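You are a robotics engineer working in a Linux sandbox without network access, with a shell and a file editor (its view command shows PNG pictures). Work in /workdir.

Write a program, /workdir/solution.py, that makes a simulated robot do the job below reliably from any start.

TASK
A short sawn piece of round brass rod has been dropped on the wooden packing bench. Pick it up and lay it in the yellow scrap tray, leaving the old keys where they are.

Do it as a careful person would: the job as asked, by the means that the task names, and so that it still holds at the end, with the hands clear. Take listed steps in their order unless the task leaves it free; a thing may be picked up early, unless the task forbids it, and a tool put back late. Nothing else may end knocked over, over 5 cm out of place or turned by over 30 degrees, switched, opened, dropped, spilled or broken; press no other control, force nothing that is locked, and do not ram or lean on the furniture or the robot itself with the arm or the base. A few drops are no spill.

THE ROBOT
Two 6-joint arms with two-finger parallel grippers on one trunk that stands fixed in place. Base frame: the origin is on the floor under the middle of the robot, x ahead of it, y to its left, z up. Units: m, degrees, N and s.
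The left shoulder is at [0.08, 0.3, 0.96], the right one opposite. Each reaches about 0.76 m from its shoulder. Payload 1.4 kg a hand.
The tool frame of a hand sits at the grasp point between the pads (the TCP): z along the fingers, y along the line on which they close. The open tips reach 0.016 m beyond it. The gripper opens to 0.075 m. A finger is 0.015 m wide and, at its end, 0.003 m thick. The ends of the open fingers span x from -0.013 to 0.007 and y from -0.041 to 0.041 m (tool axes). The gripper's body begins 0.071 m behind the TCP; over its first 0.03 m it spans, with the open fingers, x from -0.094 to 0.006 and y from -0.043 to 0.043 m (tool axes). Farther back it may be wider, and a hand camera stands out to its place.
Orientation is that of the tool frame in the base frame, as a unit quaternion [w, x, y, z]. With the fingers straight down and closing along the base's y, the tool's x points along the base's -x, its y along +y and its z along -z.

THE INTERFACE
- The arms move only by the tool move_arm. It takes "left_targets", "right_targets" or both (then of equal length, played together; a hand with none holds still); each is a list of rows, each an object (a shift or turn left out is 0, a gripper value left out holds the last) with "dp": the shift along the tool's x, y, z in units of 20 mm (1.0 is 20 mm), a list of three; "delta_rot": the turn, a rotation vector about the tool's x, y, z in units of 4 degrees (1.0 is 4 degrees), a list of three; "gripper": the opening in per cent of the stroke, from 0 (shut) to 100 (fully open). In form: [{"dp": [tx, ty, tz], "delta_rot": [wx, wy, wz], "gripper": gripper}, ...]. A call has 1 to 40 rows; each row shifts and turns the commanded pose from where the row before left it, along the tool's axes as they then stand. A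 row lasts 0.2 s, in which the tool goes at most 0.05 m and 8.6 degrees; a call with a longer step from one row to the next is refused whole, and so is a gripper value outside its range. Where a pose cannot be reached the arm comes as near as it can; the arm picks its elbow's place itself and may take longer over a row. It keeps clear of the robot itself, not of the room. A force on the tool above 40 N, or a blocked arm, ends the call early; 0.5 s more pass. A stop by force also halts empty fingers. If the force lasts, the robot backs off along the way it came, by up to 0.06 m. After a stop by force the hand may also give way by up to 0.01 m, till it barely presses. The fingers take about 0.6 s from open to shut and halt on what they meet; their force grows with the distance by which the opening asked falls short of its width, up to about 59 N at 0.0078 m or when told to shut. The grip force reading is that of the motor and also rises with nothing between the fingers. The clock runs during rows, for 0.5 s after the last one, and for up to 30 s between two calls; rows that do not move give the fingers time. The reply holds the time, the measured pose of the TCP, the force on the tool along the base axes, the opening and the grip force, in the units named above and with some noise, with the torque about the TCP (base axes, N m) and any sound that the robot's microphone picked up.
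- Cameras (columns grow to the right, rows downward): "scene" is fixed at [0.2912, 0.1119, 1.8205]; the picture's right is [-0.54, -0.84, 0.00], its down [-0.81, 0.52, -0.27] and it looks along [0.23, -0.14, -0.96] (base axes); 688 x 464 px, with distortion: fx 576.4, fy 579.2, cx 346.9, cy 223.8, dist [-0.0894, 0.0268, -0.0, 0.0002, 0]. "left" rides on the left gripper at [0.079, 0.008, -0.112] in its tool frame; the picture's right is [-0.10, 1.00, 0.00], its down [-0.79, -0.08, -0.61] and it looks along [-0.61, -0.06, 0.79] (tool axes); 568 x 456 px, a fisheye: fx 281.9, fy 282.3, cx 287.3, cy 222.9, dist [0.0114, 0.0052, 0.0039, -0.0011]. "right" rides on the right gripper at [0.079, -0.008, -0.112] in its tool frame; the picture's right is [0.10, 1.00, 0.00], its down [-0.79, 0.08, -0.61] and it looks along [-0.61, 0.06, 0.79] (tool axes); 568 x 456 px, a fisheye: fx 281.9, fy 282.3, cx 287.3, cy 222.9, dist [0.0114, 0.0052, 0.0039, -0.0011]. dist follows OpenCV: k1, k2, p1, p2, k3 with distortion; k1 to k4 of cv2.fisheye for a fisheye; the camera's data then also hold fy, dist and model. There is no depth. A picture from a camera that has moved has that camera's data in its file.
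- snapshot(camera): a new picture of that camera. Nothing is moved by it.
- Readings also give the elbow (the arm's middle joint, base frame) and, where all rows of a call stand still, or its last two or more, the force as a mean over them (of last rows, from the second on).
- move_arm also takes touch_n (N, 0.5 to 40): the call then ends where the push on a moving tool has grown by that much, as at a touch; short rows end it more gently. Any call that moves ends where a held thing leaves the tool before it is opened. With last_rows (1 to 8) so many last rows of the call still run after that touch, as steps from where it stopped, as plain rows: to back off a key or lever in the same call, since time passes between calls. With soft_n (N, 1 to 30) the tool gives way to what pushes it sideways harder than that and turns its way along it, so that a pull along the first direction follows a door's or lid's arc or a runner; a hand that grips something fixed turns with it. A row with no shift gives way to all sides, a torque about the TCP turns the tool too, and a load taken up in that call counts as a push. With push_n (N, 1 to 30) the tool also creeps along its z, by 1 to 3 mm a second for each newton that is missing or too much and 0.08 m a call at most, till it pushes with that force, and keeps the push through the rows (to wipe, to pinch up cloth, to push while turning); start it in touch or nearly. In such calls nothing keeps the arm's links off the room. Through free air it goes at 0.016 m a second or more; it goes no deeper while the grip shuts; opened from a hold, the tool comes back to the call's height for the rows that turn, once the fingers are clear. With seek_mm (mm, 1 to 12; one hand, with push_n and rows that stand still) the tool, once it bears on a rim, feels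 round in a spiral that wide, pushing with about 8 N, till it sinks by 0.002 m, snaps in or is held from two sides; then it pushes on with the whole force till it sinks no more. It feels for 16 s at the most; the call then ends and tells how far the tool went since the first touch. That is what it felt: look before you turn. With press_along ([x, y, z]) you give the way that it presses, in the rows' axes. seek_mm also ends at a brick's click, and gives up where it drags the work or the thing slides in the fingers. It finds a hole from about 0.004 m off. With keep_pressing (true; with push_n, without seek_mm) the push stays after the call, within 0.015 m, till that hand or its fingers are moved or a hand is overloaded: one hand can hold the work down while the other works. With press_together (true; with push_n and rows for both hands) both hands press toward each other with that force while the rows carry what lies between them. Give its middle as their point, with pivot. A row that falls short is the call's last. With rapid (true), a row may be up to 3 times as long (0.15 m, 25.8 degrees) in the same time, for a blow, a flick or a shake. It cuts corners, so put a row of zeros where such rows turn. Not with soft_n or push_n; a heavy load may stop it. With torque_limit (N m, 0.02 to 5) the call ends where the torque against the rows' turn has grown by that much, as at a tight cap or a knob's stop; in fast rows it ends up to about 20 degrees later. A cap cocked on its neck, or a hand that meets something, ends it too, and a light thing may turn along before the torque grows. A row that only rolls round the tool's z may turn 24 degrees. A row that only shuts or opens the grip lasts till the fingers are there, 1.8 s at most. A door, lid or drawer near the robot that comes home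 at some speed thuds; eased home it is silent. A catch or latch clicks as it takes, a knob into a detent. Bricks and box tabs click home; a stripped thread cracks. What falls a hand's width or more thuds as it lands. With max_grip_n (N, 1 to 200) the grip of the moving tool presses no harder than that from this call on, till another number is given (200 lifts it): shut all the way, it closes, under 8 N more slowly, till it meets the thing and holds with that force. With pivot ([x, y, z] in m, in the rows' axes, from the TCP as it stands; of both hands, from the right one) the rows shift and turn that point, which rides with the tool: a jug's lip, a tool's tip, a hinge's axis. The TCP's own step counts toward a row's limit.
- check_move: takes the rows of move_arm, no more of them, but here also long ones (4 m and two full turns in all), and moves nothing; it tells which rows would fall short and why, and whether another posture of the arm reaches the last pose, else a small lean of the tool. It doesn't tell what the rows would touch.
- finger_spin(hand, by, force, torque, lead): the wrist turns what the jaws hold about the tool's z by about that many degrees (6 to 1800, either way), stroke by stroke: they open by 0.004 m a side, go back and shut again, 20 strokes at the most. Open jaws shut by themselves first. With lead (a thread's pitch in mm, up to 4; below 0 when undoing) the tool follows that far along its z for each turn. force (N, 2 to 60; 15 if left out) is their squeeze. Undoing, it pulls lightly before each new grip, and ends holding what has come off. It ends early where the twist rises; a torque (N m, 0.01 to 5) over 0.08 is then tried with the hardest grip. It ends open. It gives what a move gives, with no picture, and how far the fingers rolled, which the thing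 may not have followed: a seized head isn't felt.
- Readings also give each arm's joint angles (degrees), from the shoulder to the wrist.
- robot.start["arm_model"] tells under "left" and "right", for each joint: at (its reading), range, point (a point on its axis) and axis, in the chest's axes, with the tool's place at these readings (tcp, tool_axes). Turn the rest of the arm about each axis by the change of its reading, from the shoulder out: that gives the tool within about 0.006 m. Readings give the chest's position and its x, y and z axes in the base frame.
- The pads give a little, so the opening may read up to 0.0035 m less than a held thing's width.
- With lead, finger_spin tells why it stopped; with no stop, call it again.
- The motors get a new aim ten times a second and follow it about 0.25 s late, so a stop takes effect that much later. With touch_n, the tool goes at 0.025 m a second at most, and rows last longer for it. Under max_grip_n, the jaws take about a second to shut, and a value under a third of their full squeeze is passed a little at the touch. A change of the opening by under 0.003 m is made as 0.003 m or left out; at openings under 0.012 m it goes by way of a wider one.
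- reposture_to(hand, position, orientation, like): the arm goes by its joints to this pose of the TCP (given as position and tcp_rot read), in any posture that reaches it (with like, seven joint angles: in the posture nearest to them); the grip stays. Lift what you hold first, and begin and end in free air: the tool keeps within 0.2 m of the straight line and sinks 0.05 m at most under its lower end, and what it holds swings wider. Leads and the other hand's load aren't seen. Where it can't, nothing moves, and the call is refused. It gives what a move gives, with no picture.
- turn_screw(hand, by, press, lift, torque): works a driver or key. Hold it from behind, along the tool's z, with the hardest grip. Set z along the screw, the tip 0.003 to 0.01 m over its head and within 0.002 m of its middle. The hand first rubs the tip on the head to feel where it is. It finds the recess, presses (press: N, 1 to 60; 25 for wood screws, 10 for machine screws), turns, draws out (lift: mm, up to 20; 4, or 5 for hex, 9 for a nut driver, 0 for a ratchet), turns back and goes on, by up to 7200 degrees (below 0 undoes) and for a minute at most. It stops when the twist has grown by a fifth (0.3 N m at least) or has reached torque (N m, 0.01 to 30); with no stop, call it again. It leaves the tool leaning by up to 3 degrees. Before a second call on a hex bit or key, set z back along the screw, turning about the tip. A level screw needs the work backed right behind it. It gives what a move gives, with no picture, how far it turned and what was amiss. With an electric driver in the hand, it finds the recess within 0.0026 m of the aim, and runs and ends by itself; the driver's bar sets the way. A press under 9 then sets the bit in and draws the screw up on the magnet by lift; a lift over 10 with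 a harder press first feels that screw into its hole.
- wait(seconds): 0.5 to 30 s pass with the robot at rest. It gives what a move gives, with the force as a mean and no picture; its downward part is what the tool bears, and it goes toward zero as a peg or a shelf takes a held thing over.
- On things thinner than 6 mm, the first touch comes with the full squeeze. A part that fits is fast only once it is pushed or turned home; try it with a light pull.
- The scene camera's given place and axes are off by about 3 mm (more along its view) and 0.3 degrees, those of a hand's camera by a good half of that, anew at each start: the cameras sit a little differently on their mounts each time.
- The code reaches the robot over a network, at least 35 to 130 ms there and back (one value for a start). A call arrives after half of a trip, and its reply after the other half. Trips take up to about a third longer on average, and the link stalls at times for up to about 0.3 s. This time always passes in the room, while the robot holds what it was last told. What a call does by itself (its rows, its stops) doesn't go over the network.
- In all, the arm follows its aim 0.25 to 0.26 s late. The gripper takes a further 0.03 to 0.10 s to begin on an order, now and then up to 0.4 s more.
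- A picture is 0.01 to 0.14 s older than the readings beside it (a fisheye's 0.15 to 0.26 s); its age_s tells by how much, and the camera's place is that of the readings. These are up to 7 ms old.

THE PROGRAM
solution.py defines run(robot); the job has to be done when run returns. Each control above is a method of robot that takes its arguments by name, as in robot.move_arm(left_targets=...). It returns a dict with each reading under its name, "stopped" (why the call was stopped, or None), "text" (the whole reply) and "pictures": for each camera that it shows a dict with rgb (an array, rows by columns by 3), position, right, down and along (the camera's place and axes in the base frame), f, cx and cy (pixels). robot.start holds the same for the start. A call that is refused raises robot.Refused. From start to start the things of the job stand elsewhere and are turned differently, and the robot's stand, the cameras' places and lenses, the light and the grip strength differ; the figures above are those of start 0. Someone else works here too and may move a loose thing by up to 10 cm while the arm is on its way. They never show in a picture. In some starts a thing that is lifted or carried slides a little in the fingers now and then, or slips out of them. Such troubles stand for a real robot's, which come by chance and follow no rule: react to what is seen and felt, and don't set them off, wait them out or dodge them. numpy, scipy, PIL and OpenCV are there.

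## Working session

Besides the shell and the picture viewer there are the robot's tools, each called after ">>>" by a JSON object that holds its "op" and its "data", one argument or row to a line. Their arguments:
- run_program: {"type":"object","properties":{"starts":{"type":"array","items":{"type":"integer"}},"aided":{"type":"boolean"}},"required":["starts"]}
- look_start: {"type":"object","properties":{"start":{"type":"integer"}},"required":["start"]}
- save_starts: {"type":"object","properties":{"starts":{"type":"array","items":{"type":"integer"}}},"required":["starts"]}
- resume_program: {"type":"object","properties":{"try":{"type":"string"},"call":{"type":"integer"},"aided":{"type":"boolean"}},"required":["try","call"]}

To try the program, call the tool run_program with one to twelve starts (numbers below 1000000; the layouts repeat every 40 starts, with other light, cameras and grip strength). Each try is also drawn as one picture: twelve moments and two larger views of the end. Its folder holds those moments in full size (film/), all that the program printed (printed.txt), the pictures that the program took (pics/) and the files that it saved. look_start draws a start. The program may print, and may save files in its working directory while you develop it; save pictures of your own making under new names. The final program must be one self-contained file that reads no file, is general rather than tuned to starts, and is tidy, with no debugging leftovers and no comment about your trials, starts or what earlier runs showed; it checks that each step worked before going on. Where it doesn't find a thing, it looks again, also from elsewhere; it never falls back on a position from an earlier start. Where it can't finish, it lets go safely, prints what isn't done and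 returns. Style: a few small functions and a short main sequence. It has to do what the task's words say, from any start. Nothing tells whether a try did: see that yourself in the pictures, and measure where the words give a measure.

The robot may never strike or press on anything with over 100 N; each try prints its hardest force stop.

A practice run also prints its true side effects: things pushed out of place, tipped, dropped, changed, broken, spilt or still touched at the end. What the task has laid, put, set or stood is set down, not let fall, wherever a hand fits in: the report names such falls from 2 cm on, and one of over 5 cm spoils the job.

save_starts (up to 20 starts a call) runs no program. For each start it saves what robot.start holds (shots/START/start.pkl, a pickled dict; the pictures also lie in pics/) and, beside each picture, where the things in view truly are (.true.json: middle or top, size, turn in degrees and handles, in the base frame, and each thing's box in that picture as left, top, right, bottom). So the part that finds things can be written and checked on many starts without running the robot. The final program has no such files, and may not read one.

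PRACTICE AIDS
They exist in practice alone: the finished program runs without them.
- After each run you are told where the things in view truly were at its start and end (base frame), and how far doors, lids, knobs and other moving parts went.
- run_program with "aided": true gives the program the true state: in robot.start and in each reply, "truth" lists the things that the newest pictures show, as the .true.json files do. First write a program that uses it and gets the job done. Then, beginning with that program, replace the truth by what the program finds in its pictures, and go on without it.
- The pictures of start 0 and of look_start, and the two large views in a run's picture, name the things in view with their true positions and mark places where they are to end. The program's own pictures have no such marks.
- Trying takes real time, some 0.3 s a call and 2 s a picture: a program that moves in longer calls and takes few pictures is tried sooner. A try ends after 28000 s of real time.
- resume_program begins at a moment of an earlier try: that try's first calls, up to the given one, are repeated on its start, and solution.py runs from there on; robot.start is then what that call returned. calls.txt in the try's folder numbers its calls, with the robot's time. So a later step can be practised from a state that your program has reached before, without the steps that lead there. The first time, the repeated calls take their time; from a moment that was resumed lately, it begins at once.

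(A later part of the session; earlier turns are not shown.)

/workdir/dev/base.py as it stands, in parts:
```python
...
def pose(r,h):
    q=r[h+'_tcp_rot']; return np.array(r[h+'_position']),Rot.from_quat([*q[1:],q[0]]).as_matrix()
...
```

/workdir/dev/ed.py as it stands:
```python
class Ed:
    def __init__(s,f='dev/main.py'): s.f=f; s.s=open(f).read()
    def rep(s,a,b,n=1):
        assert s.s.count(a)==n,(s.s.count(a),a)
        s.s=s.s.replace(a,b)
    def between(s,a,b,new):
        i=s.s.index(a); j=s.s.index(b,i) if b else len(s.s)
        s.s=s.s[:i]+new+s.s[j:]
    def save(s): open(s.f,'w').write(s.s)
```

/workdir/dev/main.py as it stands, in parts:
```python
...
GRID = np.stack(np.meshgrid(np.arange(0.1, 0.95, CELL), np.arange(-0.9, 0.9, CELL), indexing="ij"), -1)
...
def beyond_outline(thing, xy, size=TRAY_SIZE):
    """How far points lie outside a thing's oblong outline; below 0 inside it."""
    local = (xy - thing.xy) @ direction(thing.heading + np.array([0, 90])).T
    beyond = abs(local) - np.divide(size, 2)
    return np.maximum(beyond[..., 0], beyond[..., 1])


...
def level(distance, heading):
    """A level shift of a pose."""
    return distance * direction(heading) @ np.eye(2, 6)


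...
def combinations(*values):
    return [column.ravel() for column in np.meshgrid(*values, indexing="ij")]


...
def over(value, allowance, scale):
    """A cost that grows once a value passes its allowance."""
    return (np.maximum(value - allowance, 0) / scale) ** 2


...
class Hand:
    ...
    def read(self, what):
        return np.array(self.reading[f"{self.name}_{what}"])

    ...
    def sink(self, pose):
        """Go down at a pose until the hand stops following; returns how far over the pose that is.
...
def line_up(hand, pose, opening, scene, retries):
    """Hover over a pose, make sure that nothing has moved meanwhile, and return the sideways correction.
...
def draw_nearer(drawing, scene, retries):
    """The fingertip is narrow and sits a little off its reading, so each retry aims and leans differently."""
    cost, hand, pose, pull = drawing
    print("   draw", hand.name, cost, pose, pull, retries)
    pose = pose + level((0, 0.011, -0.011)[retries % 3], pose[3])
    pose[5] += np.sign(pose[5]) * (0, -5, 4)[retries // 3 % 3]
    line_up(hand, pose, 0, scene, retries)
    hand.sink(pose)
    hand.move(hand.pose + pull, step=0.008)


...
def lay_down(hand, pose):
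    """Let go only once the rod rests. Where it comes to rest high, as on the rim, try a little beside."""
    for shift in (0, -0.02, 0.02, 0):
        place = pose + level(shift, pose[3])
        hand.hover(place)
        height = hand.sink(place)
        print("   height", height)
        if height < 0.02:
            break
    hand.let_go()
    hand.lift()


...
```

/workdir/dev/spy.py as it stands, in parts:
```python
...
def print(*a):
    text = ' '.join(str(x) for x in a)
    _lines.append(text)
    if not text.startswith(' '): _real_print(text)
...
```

```bash
cd /workdir && cut -c1-200 runs/025_start1405/log.txt | grep -v "travel\." | head -150
```

```text
      snap 0 scene  ROD [0.81, 0.083, 0.886] y157.0 t0
   survey Thing(xy=array([0.8143, 0.0778]), heading=160, score=np.float32(0.15191425)) Thing(xy=array([ 0.694, -0.2  ]), heading=87, score=0)
   draw left 13.199092026261937 [   0.7815    0.0895    0.899  -111.4183    0.       68.    ] [-0.1117  0.0438  0.      0.      0.      0.    ] 0
      snap 1 left  ROD [0.811, 0.083, 0.886] y157.0 t0
   sideways [-0.0063 -0.0054  0.      0.      0.      0.    ] 0.14563811 [   0.7815    0.0895    0.899  -111.4183    0.       68.    ]
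      snap 2 scene  ROD [0.811, 0.083, 0.886] y157.0 t0
  20.1 l sink.0.5         [0.7795, 0.0881, 0.9272] e[-1. -2.  8.] F[ 5. -2.  2.] w0.0000 g40  ROD [0.811, 0.083, 0.886] y157.0 t0
  21.1 l sink.1.7         [0.7825, 0.0871, 0.9253] e[ 1. -2. 20.] F[ 3. -1.  2.] w0.0000 g39  ROD [0.812, 0.083, 0.886] y157.0 t0
  24.7 l draw_nearer.1.8  [0.6739, 0.1299, 0.912] e[ 4. -3.  7.] F[ 9. -3. -2.] w0.0000 g38  ROD [0.81, 0.083, 0.886] y157.0 t0
      snap 3 scene  ROD [0.81, 0.083, 0.886] y157.0 t0
   survey Thing(xy=array([0.8138, 0.0785]), heading=160, score=np.float32(0.15345962)) Thing(xy=array([ 0.694, -0.2  ]), heading=87, score=0)
   draw left 13.173368571226042 [   0.781     0.0903    0.899  -111.3779    0.       68.    ] [-0.1117  0.0437  0.      0.      0.      0.    ] 1
      snap 4 left  ROD [0.81, 0.083, 0.886] y157.0 t0
   sideways [0.0052 0.005  0.     0.     0.     0.    ] 0.06806079 [   0.777     0.08      0.899  -111.3779    0.       68.    ]
      snap 5 scene  ROD [0.81, 0.083, 0.886] y157.0 t0
  45.9 l sink.0.5         [0.7768, 0.0786, 0.9301] e[-0. -1. 11.] F[-0. -1.  1.] w0.0000 g39  ROD [0.81, 0.083, 0.886] y157.0 t0
  46.9 l sink.1.4         [0.778, 0.078, 0.9243] e[ 1. -2. 16.] F[-2.  0.  1.] w0.0000 g40  ROD [0.811, 0.083, 0.886] y157.0 t0
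  47.6 l sink.2.8         [0.7802, 0.0769, 0.9222] e[ 3. -3. 20.] F[ 9. -4.  2.] w0.0000 g39  ROD [0.813, 0.085, 0.886] y157.0 t0
  48.4 l sink.2.2         [0.779, 0.0772, 0.919] e[ 2. -3. 19.] F[ 1. -1.  1.] w0.0000 g39  ROD [0.813, 0.085, 0.886] y156.0 t0
  49.2 l sink.1.7         [0.7785, 0.0774, 0.9137] e[ 2. -3. 17.] F[-10.   4.   2.] w0.0000 g39  ROD [0.813, 0.085, 0.886] y156.0 t0
  49.9 l sink.2.0         [0.7792, 0.0768, 0.9137] e[ 2. -3. 22.] F[ 1. -0.  4.] w0.0000 g39  ROD [0.813, 0.085, 0.886] y156.0 t0
  53.7 l draw_nearer.4.1  [0.6737, 0.1198, 0.9147] e[ 8. -4. 23.] F[ 7. -2.  2.] w0.0000 g39  ROD [0.813, 0.085, 0.886] y156.0 t0
      snap 6 scene  ROD [0.813, 0.085, 0.886] y156.0 t0
   survey Thing(xy=array([0.8167, 0.08  ]), heading=160, score=np.float32(0.15894172)) Thing(xy=array([ 0.694, -0.2  ]), heading=87, score=0)
   draw left 13.502206934163697 [   0.7837    0.0914    0.899  -116.2117    0.       68.    ] [-0.1077  0.053   0.      0.      0.      0.    ] 2
      snap 7 left  ROD [0.813, 0.085, 0.886] y156.0 t0
   sideways [0.0059 0.004  0.     0.     0.     0.    ] 0.13803528 [   0.7886    0.1013    0.899  -116.2117    0.       68.    ]
      snap 8 scene  ROD [0.813, 0.085, 0.886] y156.0 t0
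  75.4 l sink.0.5         [0.7843, 0.1009, 0.9289] e[-3. -1. 10.] F[-8.  3.  1.] w0.0000 g39  ROD [0.813, 0.085, 0.886] y156.0 t0
  76.4 l sink.1.3         [0.7867, 0.1006, 0.9243] e[-1. -1. 17.] F[-12.   4.   2.] w0.0000 g40  ROD [0.813, 0.085, 0.886] y156.0 t0
  77.1 l sink.2.1         [0.7886, 0.1011, 0.9237] e[ 0. -0. 21.] F[-2.  0.  4.] w0.0000 g39  ROD [0.814, 0.085, 0.886] y156.0 t0
  80.7 l draw_nearer.3.5  [0.6872, 0.1501, 0.9217] e[ 6. -4. 19.] F[ 7. -3. -0.] w0.0000 g39  ROD [0.727, 0.125, 0.886] y156.0 t0
      snap 9 scene  ROD [0.725, 0.126, 0.886] y156.0 t0
   survey Thing(xy=array([0.728 , 0.1206]), heading=160, score=np.float32(0.15135199)) Thing(xy=array([ 0.694, -0.2  ]), heading=87, score=0)
   grip left 10.4 [  0.7      0.1375   0.8982 -30.0308  45.      20.    ] 0.02 0.07
      snap 10 left  ROD [0.725, 0.126, 0.886] y156.0 t0
   sideways [-0.0006 -0.0011  0.      0.      0.      0.    ] 0.16675854 [  0.7      0.1375   0.9102 -30.0308  45.      20.    ]
      snap 11 scene  ROD [0.725, 0.126, 0.886] y156.0 t0
  99.9 l pick_up.0.6      [0.6809, 0.1434, 0.9619] e[-4.  3.  7.] F[-14.   5.  -4.] w0.0697 g0  ROD [0.725, 0.126, 0.886] y156.0 t0
 101.0 l sink.0.7         [0.6908, 0.1409, 0.9368] e[-3.  3.  7.] F[-7.  2. -1.] w0.0697 g0  ROD [0.725, 0.126, 0.886] y156.0 t0
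 102.2 l sink.0.8         [0.6969, 0.1383, 0.9269] e[-1.  2. 12.] F[-5.  1. -0.] w0.0697 g0  ROD [0.725, 0.126, 0.886] y156.0 t0
 103.3 l sink.1.2         [0.6982, 0.1379, 0.9265] e[-1.  2. 22.] F[ 9. -3.  8.] w0.0696 g0  ROD [0.725, 0.126, 0.886] y156.0 t0
Setback: the left hand came down on something.
      snap 12 scene  ROD [0.725, 0.126, 0.886] y156.0 t0
   survey Thing(xy=array([0.728 , 0.1204]), heading=160, score=np.float32(0.15435788)) Thing(xy=array([ 0.694, -0.2  ]), heading=87, score=0)
   grip left 10.4 [  0.7      0.1373   0.8982 -30.0488  45.      20.    ] 0.02 0.07
      snap 13 left  ROD [0.725, 0.126, 0.886] y156.0 t0
   sideways [0.0008 0.0014 0.     0.     0.     0.    ] 0.15913808 [  0.7      0.1373   0.9102 -30.0488  45.      20.    ]
      snap 14 scene  ROD [0.725, 0.126, 0.886] y156.0 t0
 120.2 l pick_up.0.6      [0.6845, 0.1455, 0.9606] e[-3. -2.  5.] F[-14.   4.  -3.] w0.0697 g0  ROD [0.725, 0.126, 0.886] y156.0 t0
 121.6 l sink.0.6         [0.6933, 0.1441, 0.9383] e[-2. -1.  8.] F[ 7. -2.  2.] w0.0697 g0  ROD [0.725, 0.126, 0.886] y156.0 t0
 122.6 l sink.0.6         [0.6966, 0.1433, 0.9268] e[-3. -1. 10.] F[ 0. -1.  1.] w0.0697 g0  ROD [0.725, 0.126, 0.886] y156.0 t0
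 123.6 l sink.1.2         [0.7007, 0.1422, 0.9258] e[-2. -1. 21.] F[-10.   3.   1.] w0.0697 g0  ROD [0.725, 0.126, 0.886] y156.0 t0
Setback: the left hand came down on something.
      snap 15 scene  ROD [0.725, 0.126, 0.886] y156.0 t0
   survey Thing(xy=array([0.7285, 0.1208]), heading=160, score=np.float32(0.15787877)) Thing(xy=array([ 0.694, -0.2  ]), heading=87, score=0)
   grip left 10.4 [  0.7005   0.1376   0.8982 -30.0101  45.      20.    ] 0.02 0.07
      snap 16 left  ROD [0.725, 0.126, 0.886] y156.0 t0
   sideways [-0.0009 -0.0016  0.      0.      0.      0.    ] 0.16280924 [  0.7005   0.1376   0.9102 -30.0101  45.      20.    ]
      snap 17 scene  ROD [0.725, 0.126, 0.886] y156.0 t0
 140.9 l pick_up.0.3      [0.6801, 0.1367, 0.9607] e[-3.  1.  6.] F[-14.   6.  -4.] w0.0697 g0  ROD [0.725, 0.126, 0.886] y156.0 t0
 142.0 l sink.0.7         [0.6884, 0.1337, 0.9309] e[-4.  1.  1.] F[-10.   3.  -2.] w0.0697 g0  ROD [0.725, 0.126, 0.886] y156.0 t0
 143.5 l sink.1.2         [0.6969, 0.1322, 0.9269] e[-0.  1. 18.] F[11. -3.  6.] w0.0696 g0  ROD [0.725, 0.126, 0.886] y156.0 t0
 144.2 l sink.1.1         [0.6967, 0.1323, 0.9258] e[-0.  1. 21.] F[ 0. -1.  6.] w0.0696 g0  ROD [0.725, 0.126, 0.886] y156.0 t0
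Setback: the left hand came down on something.
      snap 18 scene  ROD [0.725, 0.126, 0.886] y156.0 t0
   survey Thing(xy=array([0.7288, 0.1208]), heading=155, score=np.float32(0.14973028)) Thing(xy=array([ 0.694, -0.2  ]), heading=87, score=0)
   grip left 9.9 [  0.7015   0.1393   0.8982 -29.9954  45.      20.    ] 0.02 0.07
      snap 19 left  ROD [0.725, 0.126, 0.886] y156.0 t0
   sideways [0.0001 0.0002 0.     0.     0.     0.    ] 0.16166395 [  0.7015   0.1393   0.9102 -29.9954  45.      20.    ]
      snap 20 scene  ROD [0.725, 0.126, 0.886] y156.0 t0
 161.0 l pick_up.0.8      [0.6845, 0.1452, 0.9622] e[-1.  2.  7.] F[-14.   4.  -4.] w0.0697 g0  ROD [0.725, 0.126, 0.886] y156.0 t0
 162.2 l sink.0.6         [0.6929, 0.142, 0.936] e[-2.  1.  6.] F[ 0. -1.  1.] w0.0697 g0  ROD [0.725, 0.126, 0.886] y156.0 t0
 163.3 l sink.0.9         [0.6982, 0.1413, 0.9262] e[-1.  1. 12.] F[-12.   4.  -0.] w0.0697 g0  ROD [0.725, 0.126, 0.886] y156.0 t0
 164.3 l sink.1.5         [0.7006, 0.1401, 0.9267] e[-1.  1. 22.] F[-2.  1.  2.] w0.0697 g0  ROD [0.725, 0.126, 0.886] y156.0 t0
 166.7 l shut.3.9         [0.7095, 0.1356, 0.9193] e[ 8. -4. 24.] F[12. -4.  6.] w0.0111 g51  ROD [0.738, 0.133, 0.887] y148.0 t4
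 168.9 l lift.0.7         [0.6799, 0.1451, 0.9629] e[  4.  -1. -16.] F[-10.   2.  -3.] w0.0000 g39 stopped in row 8 (left hand): the held thing left the tool; the commanded pose is now the measured on
Setback: a move of the left arm ended early (stopped in row 8 (left hand): the held thing left the tool; the commanded pose is now the measured one).
      snap 21 scene  ROD [0.708, 0.142, 0.886] y157.0 t1
   survey Thing(xy=array([0.7118, 0.1373]), heading=160, score=np.float32(0.15373093)) Thing(xy=array([ 0.694, -0.2  ]), heading=87, score=0)
   grip left 4.4 [  0.683    0.1466   0.8963 -14.0168  45.       0.    ] 0.02 0.07
      snap 22 left  ROD [0.735, 0.222, 0.886] y157.0 t0
   sideways None 0.045 [  0.683    0.1466   0.8963 -14.0168  45.       0.    ]
      snap 23 scene  ROD [0.735, 0.222, 0.886] y157.0 t0
Setback: the rod is no longer where it was.
      snap 24 scene  ROD [0.735, 0.222, 0.886] y157.0 t0
   survey Thing(xy=array([0.7378, 0.2179]), heading=160, score=np.float32(0.14402156)) Thing(xy=array([ 0.694, -0.2  ]), heading=87, score=0)
   grip left 6.9 [  0.7089   0.2317   0.8977 -21.9076  45.      12.    ] 0.02 0.07
      snap 25 left  ROD [0.735, 0.222, 0.886] y157.0 t0
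   sideways [0.0015 0.0037 0.     0.     0.     0.    ] 0.17399973 [  0.7089   0.2317   0.905  -21.9076  45.      12.    ]
      snap 26 scene  ROD [0.735, 0.222, 0.886] y157.0 t0
 200.9 l pick_up.0.2      [0.6923, 0.2363, 0.9498] e[-2. -1. -0.] F[-15.   2.  -4.] w0.0699 g0  ROD [0.735, 0.222, 0.886] y157.0 t0
 202.0 l sink.0.5         [0.7, 0.2355, 0.9239] e[-3. -1. -1.] F[-2. -0.  1.] w0.0699 g0  ROD [0.735, 0.222, 0.886] y157.0 t0
 203.4 l sink.0.8         [0.7084, 0.2343, 0.9193] e[-2. -1. 17.] F[-11.   1.   4.] w0.0699 g0  ROD [0.735, 0.222, 0.886] y157.0 t0
 204.2 l sink.0.8         [0.7081, 0.2346, 0.9192] e[-2. -1. 22.] F[ 7. -0.  9.] w0.0698 g0  ROD [0.735, 0.222, 0.886] y157.0 t0
 207.9 l shut.3.5         [0.7184, 0.2311, 0.9153] e[ 8. -4. 23.] F[ 7. -1.  5.] w0.0120 g48  ROD [0.744, 0.225, 0.887] y158.0 t4
 210.7 l lift.1.1         [0.679, 0.2365, 0.9708] e[-5. -2. -5.] F[-15.   2.  -4.] w0.0119 g46  ROD [0.704, 0.231, 0.941] y158.0 t6
   lay 18.110813116078855 [ 0.5499 -0.0572  0.8963 -5.2249 45.      0.    ] felt 0.01762469019400381 rod [ 0.5698 -0.0591] Thing(xy=array([ 0.694, -0.2  ]), heading=87, score=0)
 214.9 l hover.1.0        [0.5413, -0.0504, 0.972] e[-1.  1. -2.] F[-1.  1.  0.] w0.0119 g47  ROD [0.575, -0.037, 0.94] y174.0 t3
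 215.7 l hover.1.3        [0.546, -0.0559, 0.9534] e[-4.  1. -0.] F[-5.  5. -2.] w0.0119 g47  ROD [0.581, -0.042, 0.922] y174.0 t3
      snap 27 scene  ROD [0.581, -0.042, 0.922] y174.0 t3
   tray Thing(xy=array([ 0.694, -0.2  ]), heading=87, score=0) 0.9733545780181885
 219.0 l sink.2.1         [0.5482, -0.0574, 0.9201] e[ -2.  -0. -14.] F[ 12. -10.   2.] w0.0119 g47  ROD [0.583, -0.043, 0.888] y174.0 t2
 220.7 l sink.2.5         [0.5566, -0.0614, 0.9164] e[ 7. -4. 18.] F[ 7. -6.  7.] w0.0119 g47  ROD [0.594, -0.048, 0.888] y175.0 t2
 221.5 l sink.2.7         [0.5567, -0.0609, 0.9162] e[ 7. -4. 22.] F[ 5. -6.  7.] w0.0119 g46  ROD [0.594, -0.048, 0.888] y175.0 t3
   height 0.00231185383870558
 222.5 l let_go.0.7       [0.5518, -0.0563, 0.916] e[2. 1. 6.] F[-8.  7. -1.] w0.0119 g46  ROD [0.588, -0.044, 0.887] y175.0 t1
 223.6 l let_go.0.7       [0.552, -0.0562, 0.9161] e[2. 1. 6.] F[-7.  7. -1.] w0.0289 g0  ROD [0.588, -0.044, 0.886] y175.0 t0
 226.0 l lift.0.8         [0.5422, -0.0493, 0.9727] e[ 1.  2. -3.] F[ 8. -7.  3.] w0.0289 g0  ROD [0.588, -0.044, 0.886] y175.0 t0
      snap 28 scene  ROD [0.588, -0.044, 0.886] y175.0 t0
   survey Thing(xy=array([ 0.5921, -0.0494]), heading=175, score=np.float32(0.15337963)) Thing(xy=array([ 0.694, -0.2  ]), heading=87, score=0)
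   grip right 0.2 [ 0.584  -0.0478  0.8977 -4.783  35.      4.    ] 0 0.07
      snap 29 right  ROD [0.588, -0.044, 0.886] y175.0 t0
   sideways [-0.0001  0.0036  0.      0.      0.      0.    ] 0.13420258 [ 0.584  -0.0478  0.9001 -4.783  35.      4.    ]
      snap 30 scene  ROD [0.588, -0.044, 0.886] y175.0 t0
 243.0 r pick_up.0.5      [0.5777, -0.0488, 0.9482] e[-2. -3.  3.] F[-4. -2. -0.] w0.0700 g0  ROD [0.588, -0.044, 0.886] y175.0 t0
 244.2 r sink.0.4         [0.5823, -0.0454, 0.9222] e[-2. -1.  2.] F[5. 2. 3.] w0.0700 g0  ROD [0.588, -0.044, 0.886] y175.0 t0
 245.4 r sink.0.5         [0.5818, -0.0457, 0.8989] e[-2. -2. -1.] F[10.  6.  5.] w0.0700 g0  ROD [0.588, -0.044, 0.886] y175.0 t0
 246.7 r sink.1.0         [0.5819, -0.0464, 0.8968] e[-2. -2. 20.] F[4. 3. 8.] w0.0701 g0  ROD [0.588, -0.044, 0.886] y175.0 t0
 247.5 r sink.1.2         [0.582, -0.0466, 0.8966] e[-2. -2. 22.] F[4. 2. 9.] w0.0701 g0  ROD [0.588, -0.044, 0.886] y175.0 t0
 250.3 r shut.2.2         [0.5878, -0.0451, 0.8947] e[ 4. -1. 22.] F[-1. -1.  6.] w0.0113 g51  ROD [0.594, -0.046, 0.887] y176.0 t2
 253.1 r lift.1.3         [0.5709, -0.0516, 0.9536] e[-5. -4. -1.] F[-8. -4. -3.] w0.0113 g51  ROD [0.576, -0.051, 0.944] y177.0 t4
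   lay 7.89561689544386 [  0.7042  -0.2097   0.8991  77.      35.     -30.    ] felt -0.002972690754957319 rod [ 0.7042 -0.2097] Thing(xy=array([ 0.694, -0.2  ]), heading=87, score=0)
 257.3 r hover.1.2        [0.6816, -0.2105, 0.9529] e[-4.  2. -3.] F[-7.  0. -3.] w0.0112 g51  ROD [0.687, -0.204, 0.947] y-104.0 t32
 258.1 r hover.2.1        [0.6871, -0.2099, 0.9281] e[-6.  1. -8.] F[-10.  -0.  -3.] w0.0112 g51  ROD [0.692, -0.204, 0.922] y-104.0 t31
      snap 31 scene  ROD [0.692, -0.204, 0.922] y-104.0 t31
   tray Thing(xy=array([ 0.694, -0.198]), heading=87, score=0) 0.7483095140457153
 261.4 r sink.0.9         [0.6964, -0.2091, 0.9167] e[-4.  1.  1.] F[-6. -0.  1.] w0.0112 g51  ROD [0.701, -0.203, 0.911] y-104.0 t33
 262.9 r sink.0.3         [0.7022, -0.2068, 0.8983] e[-2.  3.  4.] F[10.  0.  4.] w0.0112 g51  ROD [0.708, -0.202, 0.892] y-104.0 t33 TRAY [0.694, -0.193] y87.0
 264.1 r sink.3.3         [0.7123, -0.2062, 0.8969] e[ 8.  3. 21.] F[7. 1. 4.] w0.0112 g51  ROD [0.718, -0.2, 0.893] y-103.0 t36
   height 0.0007950647220527074
 265.0 r let_go.2.0       [0.7082, -0.2069, 0.8975] e[4. 3. 7.] F[-6.  0. -1.] w0.0112 g51  ROD [0.713, -0.2, 0.893] y-103.0 t35
 266.2 r let_go.2.3       [0.709, -0.2072, 0.9018] e[ 5.  2. 11.] F[-4.  1.  0.] w0.0282 g0  ROD [0.718, -0.202, 0.889] y-102.0 t0 TRAY [0.692, -0.192] y87.0
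 268.8 r lift.0.8         [0.6804, -0.2106, 0.9589] e[-3.  2. -3.] F[-2.  0.  0.] w0.0282 g0  ROD [0.718, -0.202, 0.889] y-102.0 t0
RESYNC right 269.5
      snap 32 scene  ROD [0.718, -0.202, 0.889] y-102.0 t0
   survey Thing(xy=array([ 0.7244, -0.1943]), heading=80, score=np.float32(0.09850208)) Thing(xy=array([ 0.696, -0.2  ]), heading=87, score=0)
Done: the rod lies in the yellow tray.
```

```bash
cd /workdir && cut -c1-190 runs/025_start1414/log.txt | grep -v "travel\." | sed -n 1,75p; echo; cut -c1-250 runs/025_start1415/log.txt | grep -v "travel\." | sed -n 8,50p
```

```text
      snap 0 scene  ROD [0.614, 0.21, 0.886] y-151.0 t0
   survey Thing(xy=array([0.6175, 0.2103]), heading=30, score=np.float32(0.12108954)) Thing(xy=array([ 0.652, -0.064]), heading=87, score=0)
   grip left 0.1 [ 0.6097  0.2057  0.8968 30.8608 40.      0.    ] 0 0.07
      snap 1 left  ROD [0.651, 0.243, 0.886] y-150.0 t0
   sideways [-0.0036  0.0074  0.      0.      0.      0.    ] 0.1499076 [ 0.6097  0.2057  0.8968 30.8608 40.      0.    ]
      snap 2 scene  ROD [0.653, 0.244, 0.886] y-150.0 t0
  17.9 l pick_up.0.6      [0.6058, 0.211, 0.9346] e[-0. -2. -7.] F[ 6. -2.  0.] w0.0700 g0  ROD [0.653, 0.244, 0.886] y-150.0 t0
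  19.2 l sink.0.3         [0.6051, 0.2109, 0.9141] e[-1. -2. -3.] F[-0.  0.  0.] w0.0700 g0  ROD [0.653, 0.244, 0.886] y-150.0 t0
  20.6 l sink.0.7         [0.607, 0.2104, 0.8997] e[ 1. -3.  8.] F[ 4. -1.  3.] w0.0700 g0  ROD [0.653, 0.244, 0.886] y-150.0 t0
  21.8 l sink.1.0         [0.6069, 0.2107, 0.8888] e[ 1. -2. 11.] F[ 1. -1.  3.] w0.0700 g0  ROD [0.653, 0.244, 0.886] y-150.0 t0
  22.8 l sink.1.4         [0.6066, 0.2105, 0.8881] e[ 0. -3. 21.] F[ 2. -2.  8.] w0.0700 g1  ROD [0.653, 0.244, 0.886] y-150.0 t0
  25.6 l shut.2.8         [0.6029, 0.2197, 0.8864] e[-3.  7. 20.] F[-0. -2.  7.] w0.0000 g36  ROD [0.653, 0.244, 0.886] y-150.0 t0
  26.6 l let_go.1.9       [0.6038, 0.2173, 0.8871] e[-2.  4.  7.] F[-2. -0.  1.] w0.0000 g36  ROD [0.653, 0.244, 0.886] y-150.0 t0
  27.8 l let_go.1.1       [0.6069, 0.2126, 0.8872] e[ 1. -0.  7.] F[-5.  0. -0.] w0.0170 g0  ROD [0.653, 0.244, 0.886] y-150.0 t0
Setback: the left hand missed the rod or caught something else with it.
      snap 3 scene  ROD [0.653, 0.244, 0.886] y-150.0 t0
   survey Thing(xy=array([0.6546, 0.2443]), heading=30, score=np.float32(0.11871365)) Thing(xy=array([ 0.652, -0.064]), heading=87, score=0)
   grip left 0.1 [ 0.6464  0.2406  0.8968 24.6514 40.      0.    ] 0 0.07
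      snap 4 left  ROD [0.653, 0.244, 0.886] y-150.0 t0
   sideways [-0.0061  0.0157  0.      0.      0.      0.    ] 0.071714155 [ 0.6464  0.2406  0.8968 24.6514 40.      0.    ]
      snap 5 scene  ROD [0.653, 0.244, 0.886] y-150.0 t0
  44.0 l pick_up.0.2      [0.6412, 0.2532, 0.9341] e[ 1. -3. -8.] F[ 8. -2.  0.] w0.0696 g0  ROD [0.653, 0.244, 0.886] y-150.0 t0
  45.2 l sink.0.9         [0.6413, 0.2536, 0.9225] e[ 1. -3.  6.] F[ 4. -2.  2.] w0.0696 g0  ROD [0.653, 0.244, 0.886] y-150.0 t0
  46.5 l sink.1.2         [0.642, 0.2537, 0.9101] e[ 2. -3. 10.] F[ 4. -2.  4.] w0.0696 g0  ROD [0.653, 0.244, 0.886] y-150.0 t0
  47.5 l sink.1.0         [0.6417, 0.2536, 0.8967] e[ 1. -3.  9.] F[-3. -1.  2.] w0.0696 g0  ROD [0.653, 0.244, 0.886] y-150.0 t0
  48.5 l sink.1.1         [0.6421, 0.2539, 0.8864] e[ 2. -2. 12.] F[ 1. -1.  3.] w0.0696 g0  ROD [0.653, 0.244, 0.886] y-150.0 t0
  49.5 l sink.1.5         [0.6421, 0.2537, 0.8855] e[ 2. -3. 21.] F[ 3. -3.  8.] w0.0696 g0  ROD [0.653, 0.244, 0.886] y-150.0 t0
  53.2 l shut.2.7         [0.6454, 0.2567, 0.8845] e[ 5.  0. 20.] F[-3. -0.  4.] w0.0112 g52  ROD [0.65, 0.26, 0.887] y-158.0 t2
  55.8 l lift.1.3         [0.6374, 0.2572, 0.9381] e[-3.  1. -6.] F[-5.  1. -1.] w0.0112 g52  ROD [0.639, 0.259, 0.937] y-158.0 t4
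   lay 8.857842520469951 [ 0.4927  0.0147  0.8968 36.0274 40.      0.    ] felt -0.012256224357709455 rod [0.4927 0.0147] Thing(xy=array([ 0.652, -0.064]), heading=87, score=0)
  60.0 l hover.0.6        [0.4892, 0.0165, 0.9439] e[-1.  0. -1.] F[-10.  11.  -4.] w0.0112 g52  ROD [0.488, 0.013, 0.934] y-146.0 t8
  60.8 l hover.0.5        [0.4897, 0.0155, 0.9249] e[-3.  1.  0.] F[ 0. -0.  1.] w0.0112 g52  ROD [0.489, 0.011, 0.915] y-146.0 t8
      snap 6 scene  ROD [0.489, 0.011, 0.915] y-146.0 t8
   tray Thing(xy=array([ 0.654, -0.064]), heading=87, score=0) 0.9512245268821716
  64.2 l sink.0.6         [0.4914, 0.0139, 0.9084] e[-1. -1.  4.] F[ 2. -1.  1.] w0.0112 g52  ROD [0.491, 0.009, 0.899] y-146.0 t8
  65.4 l sink.1.9         [0.4969, 0.014, 0.8972] e[ 4. -1. 11.] F[ 4. -4.  5.] w0.0112 g52  ROD [0.497, 0.009, 0.889] y-146.0 t6
  66.4 l sink.2.4         [0.4977, 0.0147, 0.8942] e[ 5.  0. 19.] F[ 5. -5.  7.] w0.0112 g52  ROD [0.497, 0.008, 0.887] y-146.0 t5
  67.2 l sink.2.8         [0.4978, 0.0149, 0.8939] e[ 5.  0. 22.] F[ 4. -6.  8.] w0.0112 g52  ROD [0.497, 0.008, 0.887] y-146.0 t5
   height 0.009400000000000075
  68.3 l let_go.1.9       [0.4956, 0.0144, 0.895] e[ 3. -0.  7.] F[-6.  7. -1.] w0.0112 g52  ROD [0.495, 0.008, 0.887] y-146.0 t4
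  69.5 l let_go.2.9       [0.4991, 0.01, 0.8956] e[ 6. -5.  8.] F[-2.  2.  1.] w0.0280 g0  ROD [0.495, 0.008, 0.886] y-146.0 t0
  71.9 l lift.0.6         [0.4856, 0.02, 0.9582] e[-0.  1.  3.] F[ 1. -1.  1.] w0.0282 g0  ROD [0.495, 0.008, 0.886] y-146.0 t0
      snap 7 scene  ROD [0.495, 0.008, 0.886] y-146.0 t0
   survey Thing(xy=array([0.4986, 0.0084]), heading=35, score=np.float32(0.112274654)) Thing(xy=array([ 0.652, -0.064]), heading=87, score=0)
   grip right 0.0 [ 0.4922  0.0039  0.8971 35.1129 35.      0.    ] 0 0.07
      snap 8 right  ROD [0.495, 0.008, 0.886] y-146.0 t0
   sideways [-0.0066  0.0082  0.      0.      0.      0.    ] 0.124210894 [ 0.4922  0.0039  0.8971 35.1129 35.      0.    ]
      snap 9 scene  ROD [0.495, 0.008, 0.886] y-146.0 t0
  89.4 r pick_up.0.2      [0.4866, 0.0109, 0.9447] e[ 1. -1.  3.] F[0. 0. 2.] w0.0700 g0  ROD [0.495, 0.008, 0.886] y-146.0 t0
  90.7 r sink.0.7         [0.4872, 0.0121, 0.9234] e[ 2. -0.  6.] F[ 0. -1.  2.] w0.0700 g0  ROD [0.495, 0.008, 0.886] y-146.0 t0
  91.9 r sink.0.8         [0.4868, 0.0123, 0.9099] e[1. 0. 9.] F[1. 0. 2.] w0.0700 g0  ROD [0.495, 0.008, 0.886] y-146.0 t0
  92.9 r sink.1.2         [0.4872, 0.0119, 0.9088] e[ 2. -0. 21.] F[ 4.  4. 10.] w0.0700 g0  ROD [0.495, 0.008, 0.886] y-146.0 t0
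  96.7 r shut.2.5         [0.4867, 0.0185, 0.9083] e[ 1.  6. 20.] F[-1. -0.  6.] w0.0112 g52  ROD [0.494, 0.011, 0.886] y-144.0 t1
  99.3 r lift.0.4         [0.4822, 0.0119, 0.9702] e[-3. -0.  2.] F[1. 2. 1.] w0.0112 g52  ROD [0.489, 0.004, 0.947] y-145.0 t3
   lay 2.9564409837000487 [  0.6639  -0.0752   0.8991  87.      35.     -30.    ] felt 0.011178532236918781 rod [ 0.6639 -0.0752] Thing(xy=array([ 0.652, -0.064]), heading=87, score=0)
 102.7 r hover.1.3        [0.6443, -0.0829, 0.9648] e[-5. -2. -5.] F[-7. -1. -2.] w0.0112 g52  ROD [0.644, -0.083, 0.934] y-93.0 t23
 103.5 r hover.0.7        [0.6535, -0.0807, 0.9551] e[-3. -3.  5.] F[4. 2. 3.] w0.0112 g52  ROD [0.653, -0.08, 0.926] y-93.0 t24
      snap 10 scene  ROD [0.653, -0.08, 0.926] y-93.0 t24
   tray Thing(xy=array([ 0.65 , -0.062]), heading=87, score=0) 0.462849128292907
 106.8 r sink.0.8         [0.6595, -0.0779, 0.933] e[-4. -3.  3.] F[-14.  -4.  -3.] w0.0112 g52  ROD [0.659, -0.078, 0.905] y-93.0 t24
 108.1 r sink.1.6         [0.6684, -0.0748, 0.9209] e[ 5.  0. 10.] F[7. 2. 4.] w0.0112 g52  ROD [0.67, -0.073, 0.892] y-93.0 t26 TRAY [0.655, -0.06] y88.0
 109.1 r sink.3.9         [0.6754, -0.0715, 0.9208] e[12.  4. 22.] F[14.  4.  4.] w0.0112 g52  ROD [0.679, -0.07, 0.893] y-93.0 t28 TRAY [0.662, -0.057] y88.0
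   height 0.010543841730176529
 110.1 r let_go.0.4       [0.6627, -0.076, 0.9206] e[-1. -1.  6.] F[-11.  -2.  -2.] w0.0112 g52  ROD [0.664, -0.075, 0.893] y-92.0 t25
 111.3 r let_go.2.1       [0.6692, -0.074, 0.925] e[ 5.  1. 10.] F[8. 2. 4.] w0.0282 g0  ROD [0.668, -0.073, 0.889] y-93.0 t0 TRAY [0.661, -0.056] y88.0
 114.0 r lift.0.7         [0.6415, -0.0836, 0.9922] e[-1. -0.  7.] F[-12.  -3.  -3.] w0.0282 g0  ROD [0.668, -0.073, 0.889] y-93.0 t0
      snap 11 scene  ROD [0.668, -0.073, 0.889] y-93.0 t0
   survey Thing(xy=array([ 0.6606, -0.066 ]), heading=90, score=np.float32(0.0818321)) Thing(xy=array([ 0.664, -0.056]), heading=87, score=0)
Done: the rod lies in the yellow tray.

  18.7 l sink.0.3         [0.6445, 0.2301, 0.9301] e[-2. -2.  7.] F[-6.  1.  0.] w0.0700 g0  ROD [0.645, 0.218, 0.886] y121.0 t0
  19.9 l sink.0.3         [0.6482, 0.2304, 0.9136] e[-0. -1.  5.] F[9. 0. 5.] w0.0700 g1  ROD [0.645, 0.218, 0.886] y121.0 t0
  21.0 l sink.0.9         [0.6465, 0.2292, 0.9117] e[-2. -2. 20.] F[-1.  1.  6.] w0.0700 g1  ROD [0.645, 0.218, 0.886] y121.0 t0
  24.8 l shut.3.0         [0.6534, 0.2266, 0.9081] e[ 5. -5. 20.] F[-11.   1.   1.] w0.0112 g52  ROD [0.659, 0.222, 0.886] y130.0 t3
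  27.5 l lift.1.5         [0.6192, 0.2325, 0.9657] e[-7. -2. -2.] F[13. -2.  4.] w0.0000 g36 stopped in row 10 (left hand): the held thing left the tool; the commanded pose is now the measured one ROD [0.616, 0.221, 0.886] y124.0 t0
Setback: a move of the left arm ended early (stopped in row 10 (left hand): the held thing left the tool; the commanded pose is now the measured one).
      snap 3 scene  ROD [0.616, 0.221, 0.886] y124.0 t0
   survey Thing(xy=array([0.6179, 0.2236]), heading=125, score=np.float32(0.15539293)) Thing(xy=array([ 0.656, -0.054]), heading=117, score=0)
   grip left 0.1 [  0.6127   0.2293   0.8971 -47.801   35.       0.    ] 0 0.07
      snap 4 left  ROD [0.616, 0.221, 0.886] y124.0 t0
   sideways [0.0092 0.0075 0.     0.     0.     0.    ] 0.12869237 [  0.6127   0.2293   0.8971 -47.801   35.       0.    ]
      snap 5 scene  ROD [0.616, 0.221, 0.886] y124.0 t0
  43.0 l pick_up.0.7      [0.616, 0.2378, 0.9486] e[1. 0. 6.] F[ 8. -0.  2.] w0.0700 g0  ROD [0.616, 0.221, 0.886] y124.0 t0
  44.3 l sink.0.4         [0.6226, 0.2369, 0.9199] e[1. 0. 3.] F[ 3. -0.  2.] w0.0700 g0  ROD [0.616, 0.221, 0.886] y124.0 t0
  45.4 l sink.0.3         [0.6205, 0.2372, 0.9074] e[-1.  0.  9.] F[12.  1.  5.] w0.0700 g0  ROD [0.616, 0.221, 0.886] y124.0 t0
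  46.4 l sink.0.9         [0.6196, 0.2359, 0.9065] e[-2. -1. 21.] F[8. 1. 8.] w0.0700 g0  ROD [0.616, 0.221, 0.886] y124.0 t0
  49.3 l shut.1.5         [0.6188, 0.2333, 0.9055] e[-3. -4. 20.] F[-8.  1.  3.] w0.0112 g52  ROD [0.623, 0.226, 0.886] y131.0 t1
  51.9 l lift.0.5         [0.6004, 0.2385, 0.97] e[-3. -0.  4.] F[-7.  0. -3.] w0.0112 g52  ROD [0.603, 0.231, 0.949] y131.0 t2
   lay 9.465709596242116 [  0.6491  -0.0503   0.8981 -93.      35.      45.    ] felt 0.008378532236918756 rod [ 0.6491 -0.0503] Thing(xy=array([ 0.656, -0.054]), heading=117, score=0)
  55.7 l hover.0.8        [0.6471, -0.046, 0.9685] e[-2.  4.  2.] F[-12.   8.  -2.] w0.0112 g52  ROD [0.658, -0.049, 0.944] y85.0 t43
  56.5 l hover.1.8        [0.6477, -0.0468, 0.9354] e[ -1.   3. -11.] F[ 6. -4.  1.] w0.0112 g51  ROD [0.659, -0.05, 0.91] y85.0 t42
      snap 6 scene  ROD [0.659, -0.05, 0.91] y85.0 t42
   tray Thing(xy=array([ 0.656, -0.054]), heading=117, score=0) 0.2452787309885025
  59.8 l sink.0.9         [0.6498, -0.0493, 0.9186] e[ 1.  1. -8.] F[10. -6.  1.] w0.0112 g52  ROD [0.662, -0.053, 0.893] y85.0 t43
  61.4 l sink.3.4         [0.658, -0.0524, 0.9171] e[ 9. -2. 21.] F[11. -7.  3.] w0.0112 g52  ROD [0.671, -0.058, 0.893] y85.0 t47
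   height 0.010604354163853968
  62.4 l let_go.2.6       [0.6554, -0.0528, 0.918] e[ 6. -3.  7.] F[ 5. -3. -1.] w0.0112 g52  ROD [0.669, -0.057, 0.893] y85.0 t46
  63.6 l let_go.3.2       [0.6562, -0.0524, 0.9235] e[ 7. -2. 12.] F[ 4. -3.  1.] w0.0283 g0  ROD [0.679, -0.059, 0.889] y84.0 t0 TRAY [0.652, -0.055] y-62.0
  66.2 l lift.0.7         [0.6469, -0.047, 0.9911] e[0. 2. 8.] F[-3.  1.  0.] w0.0283 g0  ROD [0.679, -0.058, 0.889] y84.0 t0 TRAY [0.651, -0.055] y-62.0
      snap 7 scene  ROD [0.679, -0.058, 0.889] y84.0 t0
   survey Thing(xy=array([ 0.6776, -0.0623]), heading=80, score=np.float32(0.094403006)) Thing(xy=array([ 0.654, -0.054]), heading=117, score=0)
Done: the rod lies in the yellow tray.
```

```bash
cd /workdir && cat > dev/t27.py <<'EOF'
import glob,re,numpy as np
out=[]
for f in sorted(glob.glob('runs/019_*/log.txt')+glob.glob('runs/02*/log.txt')):
    L=open(f).read().split('\n'); pose=None; kind=None
    for i,l in enumerate(L):
        if l.startswith('   grip'): kind='grip'
        if l.startswith('   draw'): kind='draw'
        m=re.match(r'   sideways .*\[([^\[]*)\]$',l)
        if m and kind=='grip': pose=np.array(m.group(1).split(),float); z=None
        m=re.match(r' +[\d.]+ [lr] sink\S* +\[([^\]]*)\]',l)
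        if m and pose is not None:
            z=float(m.group(1).split(',')[2])
            if not re.match(r' +[\d.]+ [lr] sink',L[i+1]):
                nxt=' | '.join(x.strip()[:22]+(re.search(r'w[\d.]+',x).group(0) if re.search(r' w\d',x) else '') for x in L[i+1:i+3])
                out.append((round(1e3*(z-pose[2]),1),f[5:-8],nxt)); pose=None
for o in sorted(out)[::-1][:28]: print(o)
print(len(out), np.percentile([o[0] for o in out],[0,5,50,75,90]))
EOF
python3 dev/t27.py; awk 'length>120{print FNR": "length}' dev/main.py
```

```text
(np.float64(35.3), '022_start1284', '86.9 l shut.0.8       w0.0000 | 87.7 l let_go.0.8     w0.0000')
(np.float64(22.5), '023_start1392', 'Setback: the right han | 109.6 r travel.0.3    w0.0206')
(np.float64(17.9), '022_start1284', '111.4 l shut.2.7      w0.0000 | 112.4 l let_go.1.7    w0.0000')
(np.float64(16.5), '025_start1405', '166.7 l shut.3.9      w0.0111 | 168.9 l lift.0.7      w0.0000')
(np.float64(16.3), '025_start1405', 'Setback: the left hand | 104.6 l travel.0.5    w0.0697')
(np.float64(15.6), '025_start1405', 'Setback: the left hand | 145.6 l travel.0.3    w0.0697')
(np.float64(15.6), '025_start1405', 'Setback: the left hand | 125.2 l travel.0.5    w0.0697')
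(np.float64(14.2), '025_start1405', '207.9 l shut.3.5      w0.0120 | 210.7 l lift.1.1      w0.0119')
(np.float64(11.9), '022_start1284', '215.9 l shut.5.6      w0.0000 | 217.1 l let_go.3.8    w0.0000')
(np.float64(11.7), '025_start1414', '96.7 r shut.2.5       w0.0112 | 99.3 r lift.0.4       w0.0112')
(np.float64(11.2), '019_start1019', '23.9 r shut.2.7       w0.0112 | 26.8 r lift.1.0       w0.0112')
(np.float64(10.9), '025_start1436', '69.6 r shut.2.6       w0.0115 | 72.5 r lift.1.2       w0.0115')
(np.float64(9.4), '025_start1415', '49.3 l shut.1.5       w0.0112 | 51.9 l lift.0.5       w0.0112')
(np.float64(8.7), '025_start1415', '24.8 l shut.3.0       w0.0112 | 27.5 l lift.1.5       w0.0000')
(np.float64(7.4), '025_start1418', '66.1 r shut.1.8       w0.0112 | 68.9 r lift.0.9       w0.0112')
(np.float64(7.1), '025_start1438', '24.7 r shut.2.5       w0.0111 | 27.2 r lift.0.6       w0.0111')
(np.float64(6.2), '023_start1342', '84.0 r shut.2.8       w0.0111 | 86.8 r lift.1.2       w0.0111')
(np.float64(5.8), '023_start1342', '56.5 r shut.2.7       w0.0113 | 59.3 r lift.1.6       w0.0113')
(np.float64(5.6), '023_start1342', '112.0 r shut.2.5      w0.0113 | 114.8 r lift.1.3      w0.0113')
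(np.float64(5.5), '022_start1302', '178.8 r shut.2.6      w0.0112 | 181.5 r lift.1.3      w0.0112')
(np.float64(5.4), '022_start1284', '184.7 l shut.2.6      w0.0112 | 187.5 l lift.1.7      w0.0112')
(np.float64(5.1), '025_start1413', '68.0 r shut.2.8       w0.0114 | 70.7 r lift.0.8       w0.0114')
(np.float64(4.9), '025_start1433', '24.4 l shut.2.9       w0.0112 | 27.2 l lift.1.2       w0.0112')
(np.float64(4.8), '022_start1284', '58.7 l shut.2.6       w0.0119 | 61.7 l lift.0.5       w0.0119')
(np.float64(4.7), '022_start1284', '141.0 l shut.1.3      w0.0112 | 143.8 l lift.1.0      w0.0112')
(np.float64(4.6), '019_start1075', '25.1 r shut.3.6       w0.0113 | 27.9 r lift.1.2       w0.0113')
(np.float64(3.7), '025_start1432', '25.3 l shut.2.1       w0.0112 | 27.9 l lift.1.3       w0.0112')
(np.float64(3.6), '023_start1392', '130.5 l shut.2.4      w0.0113 | 133.0 l lift.0.7      w0.0113')
89 [-16.9   -5.98   1.3    4.9   11.74]
296: 130
332: 122
567: 122
```

```bash
cd /workdir && python3 - <<'EOF'
import sys,re; sys.path.insert(0,'dev')
from ed import Ed
e=Ed()
e.rep('''YELLOW = 0.15                   # yellowness from which a place is surely not wood
ROUNDS = 16
''','''TOO_HIGH = 0.02                 # a hand that stops this far over its goal rests on something else
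YELLOW = 0.15                   # yellowness from which a place is surely not wood
ROUNDS = 20
''')
e.rep("if hand.sink(pose) > 0.015 and retries < 3:","if hand.sink(pose) > TOO_HIGH and retries < 3:")
e.rep("        if height < 0.02:","        if height < TOO_HIGH:")
e.rep('''    spots = GRID[::10, ::10].reshape(-1, 2)
    room = scene.room(spots)
    index, skew = combinations(np.flatnonzero((room > 0.05) & (beyond_outline(scene.tray, spots) > 0.05)), np.arange(-45, 46, 15))
''','''    spots = GRID[::10, ::10].reshape(-1, 2)
    room = scene.room(spots)
    clear = (room > 0.05) & (beyond_outline(scene.tray, spots) > 0.05)
    index, skew = combinations(np.flatnonzero(clear), np.arange(-45, 46, 15))
''')
e.rep('''    swing_cost = over(-scene.room(turned).min(1), -0.05 * abs(np.sin(np.radians(skew))), 0.008)
    grips = []
''','''    swing_cost = over(-scene.room(turned).min(1), -0.05 * abs(np.sin(np.radians(skew))), 0.008)
    common_cost = swing_cost + (upper_tip / 0.003) ** 2 + (offset / 0.015) ** 2
    grips = []
''')
e.rep("        cost = penalty + swing_cost + (upper_tip / 0.003) ** 2 + (skew * 0.07 / opening / 25) ** 2 + (offset / 0.015) ** 2\n",
      "        cost = common_cost + penalty + (skew * 0.07 / opening / 25) ** 2\n")
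e.rep('''    pose = pose + line_up(hand, pose, grip.opening, scene, retries) + level((0, 0.005, -0.005)[retries % 3], pose[3] + 90)
''','''    pose += line_up(hand, pose, grip.opening, scene, retries)
    pose += level((0, 0.005, -0.005)[retries % 3], pose[3] + 90)
''')
e.save()
EOF
cat > dev/final.py <<'EOF'
"""Strip the debugging lines from dev/main.py and write solution.py."""
import re
s=open('dev/main.py').read()
s=s.replace('''        height = hand.sink(place)
        print("   height", height)
        if height < TOO_HIGH:''','''        if hand.sink(place) < TOO_HIGH:''')
s=s.replace("    cost, hand, pose, pull = drawing\n","    _, hand, pose, pull = drawing\n")
s=re.sub(r'(?m)^ *print\("   .*\n','',s)
s=re.sub(r'(?m)^ *find_(bar|tray)\.score = .*\n','',s)
open('solution.py','w').write(s)
EOF
python3 dev/final.py && diff dev/main.py solution.py; awk 'length>120{print FNR": "length}' solution.py; python3 -m pyflakes solution.py 2>&1 | head; wc -l solution.py
```

```text
155d154
<     find_bar.score = best_score
175d173
<     find_tray.score = best_score
546d543
<     print("   sideways", error, find_bar.score, pose)
557,558c554
<     cost, hand, pose, pull = drawing
<     print("   draw", hand.name, cost, pose, pull, retries)
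---
>     _, hand, pose, pull = drawing
590d585
<         print("   lay", cost, pose, "felt", felt, "rod", pose[:2] + grip.offset * direction(pose[3]), scene.tray)
596d590
<         print("   tray", tray, find_tray.score)
608,610c602
<         height = hand.sink(place)
<         print("   height", height)
<         if height < TOO_HIGH:
---
>         if hand.sink(place) < TOO_HIGH:
642d633
<         print("   survey", rod, tray)
658d648
<         print("   grip", grip.hand.name, round(grip.cost, 1), *grip[2:])
python3.13: No module named pyflakes
674 solution.py
```

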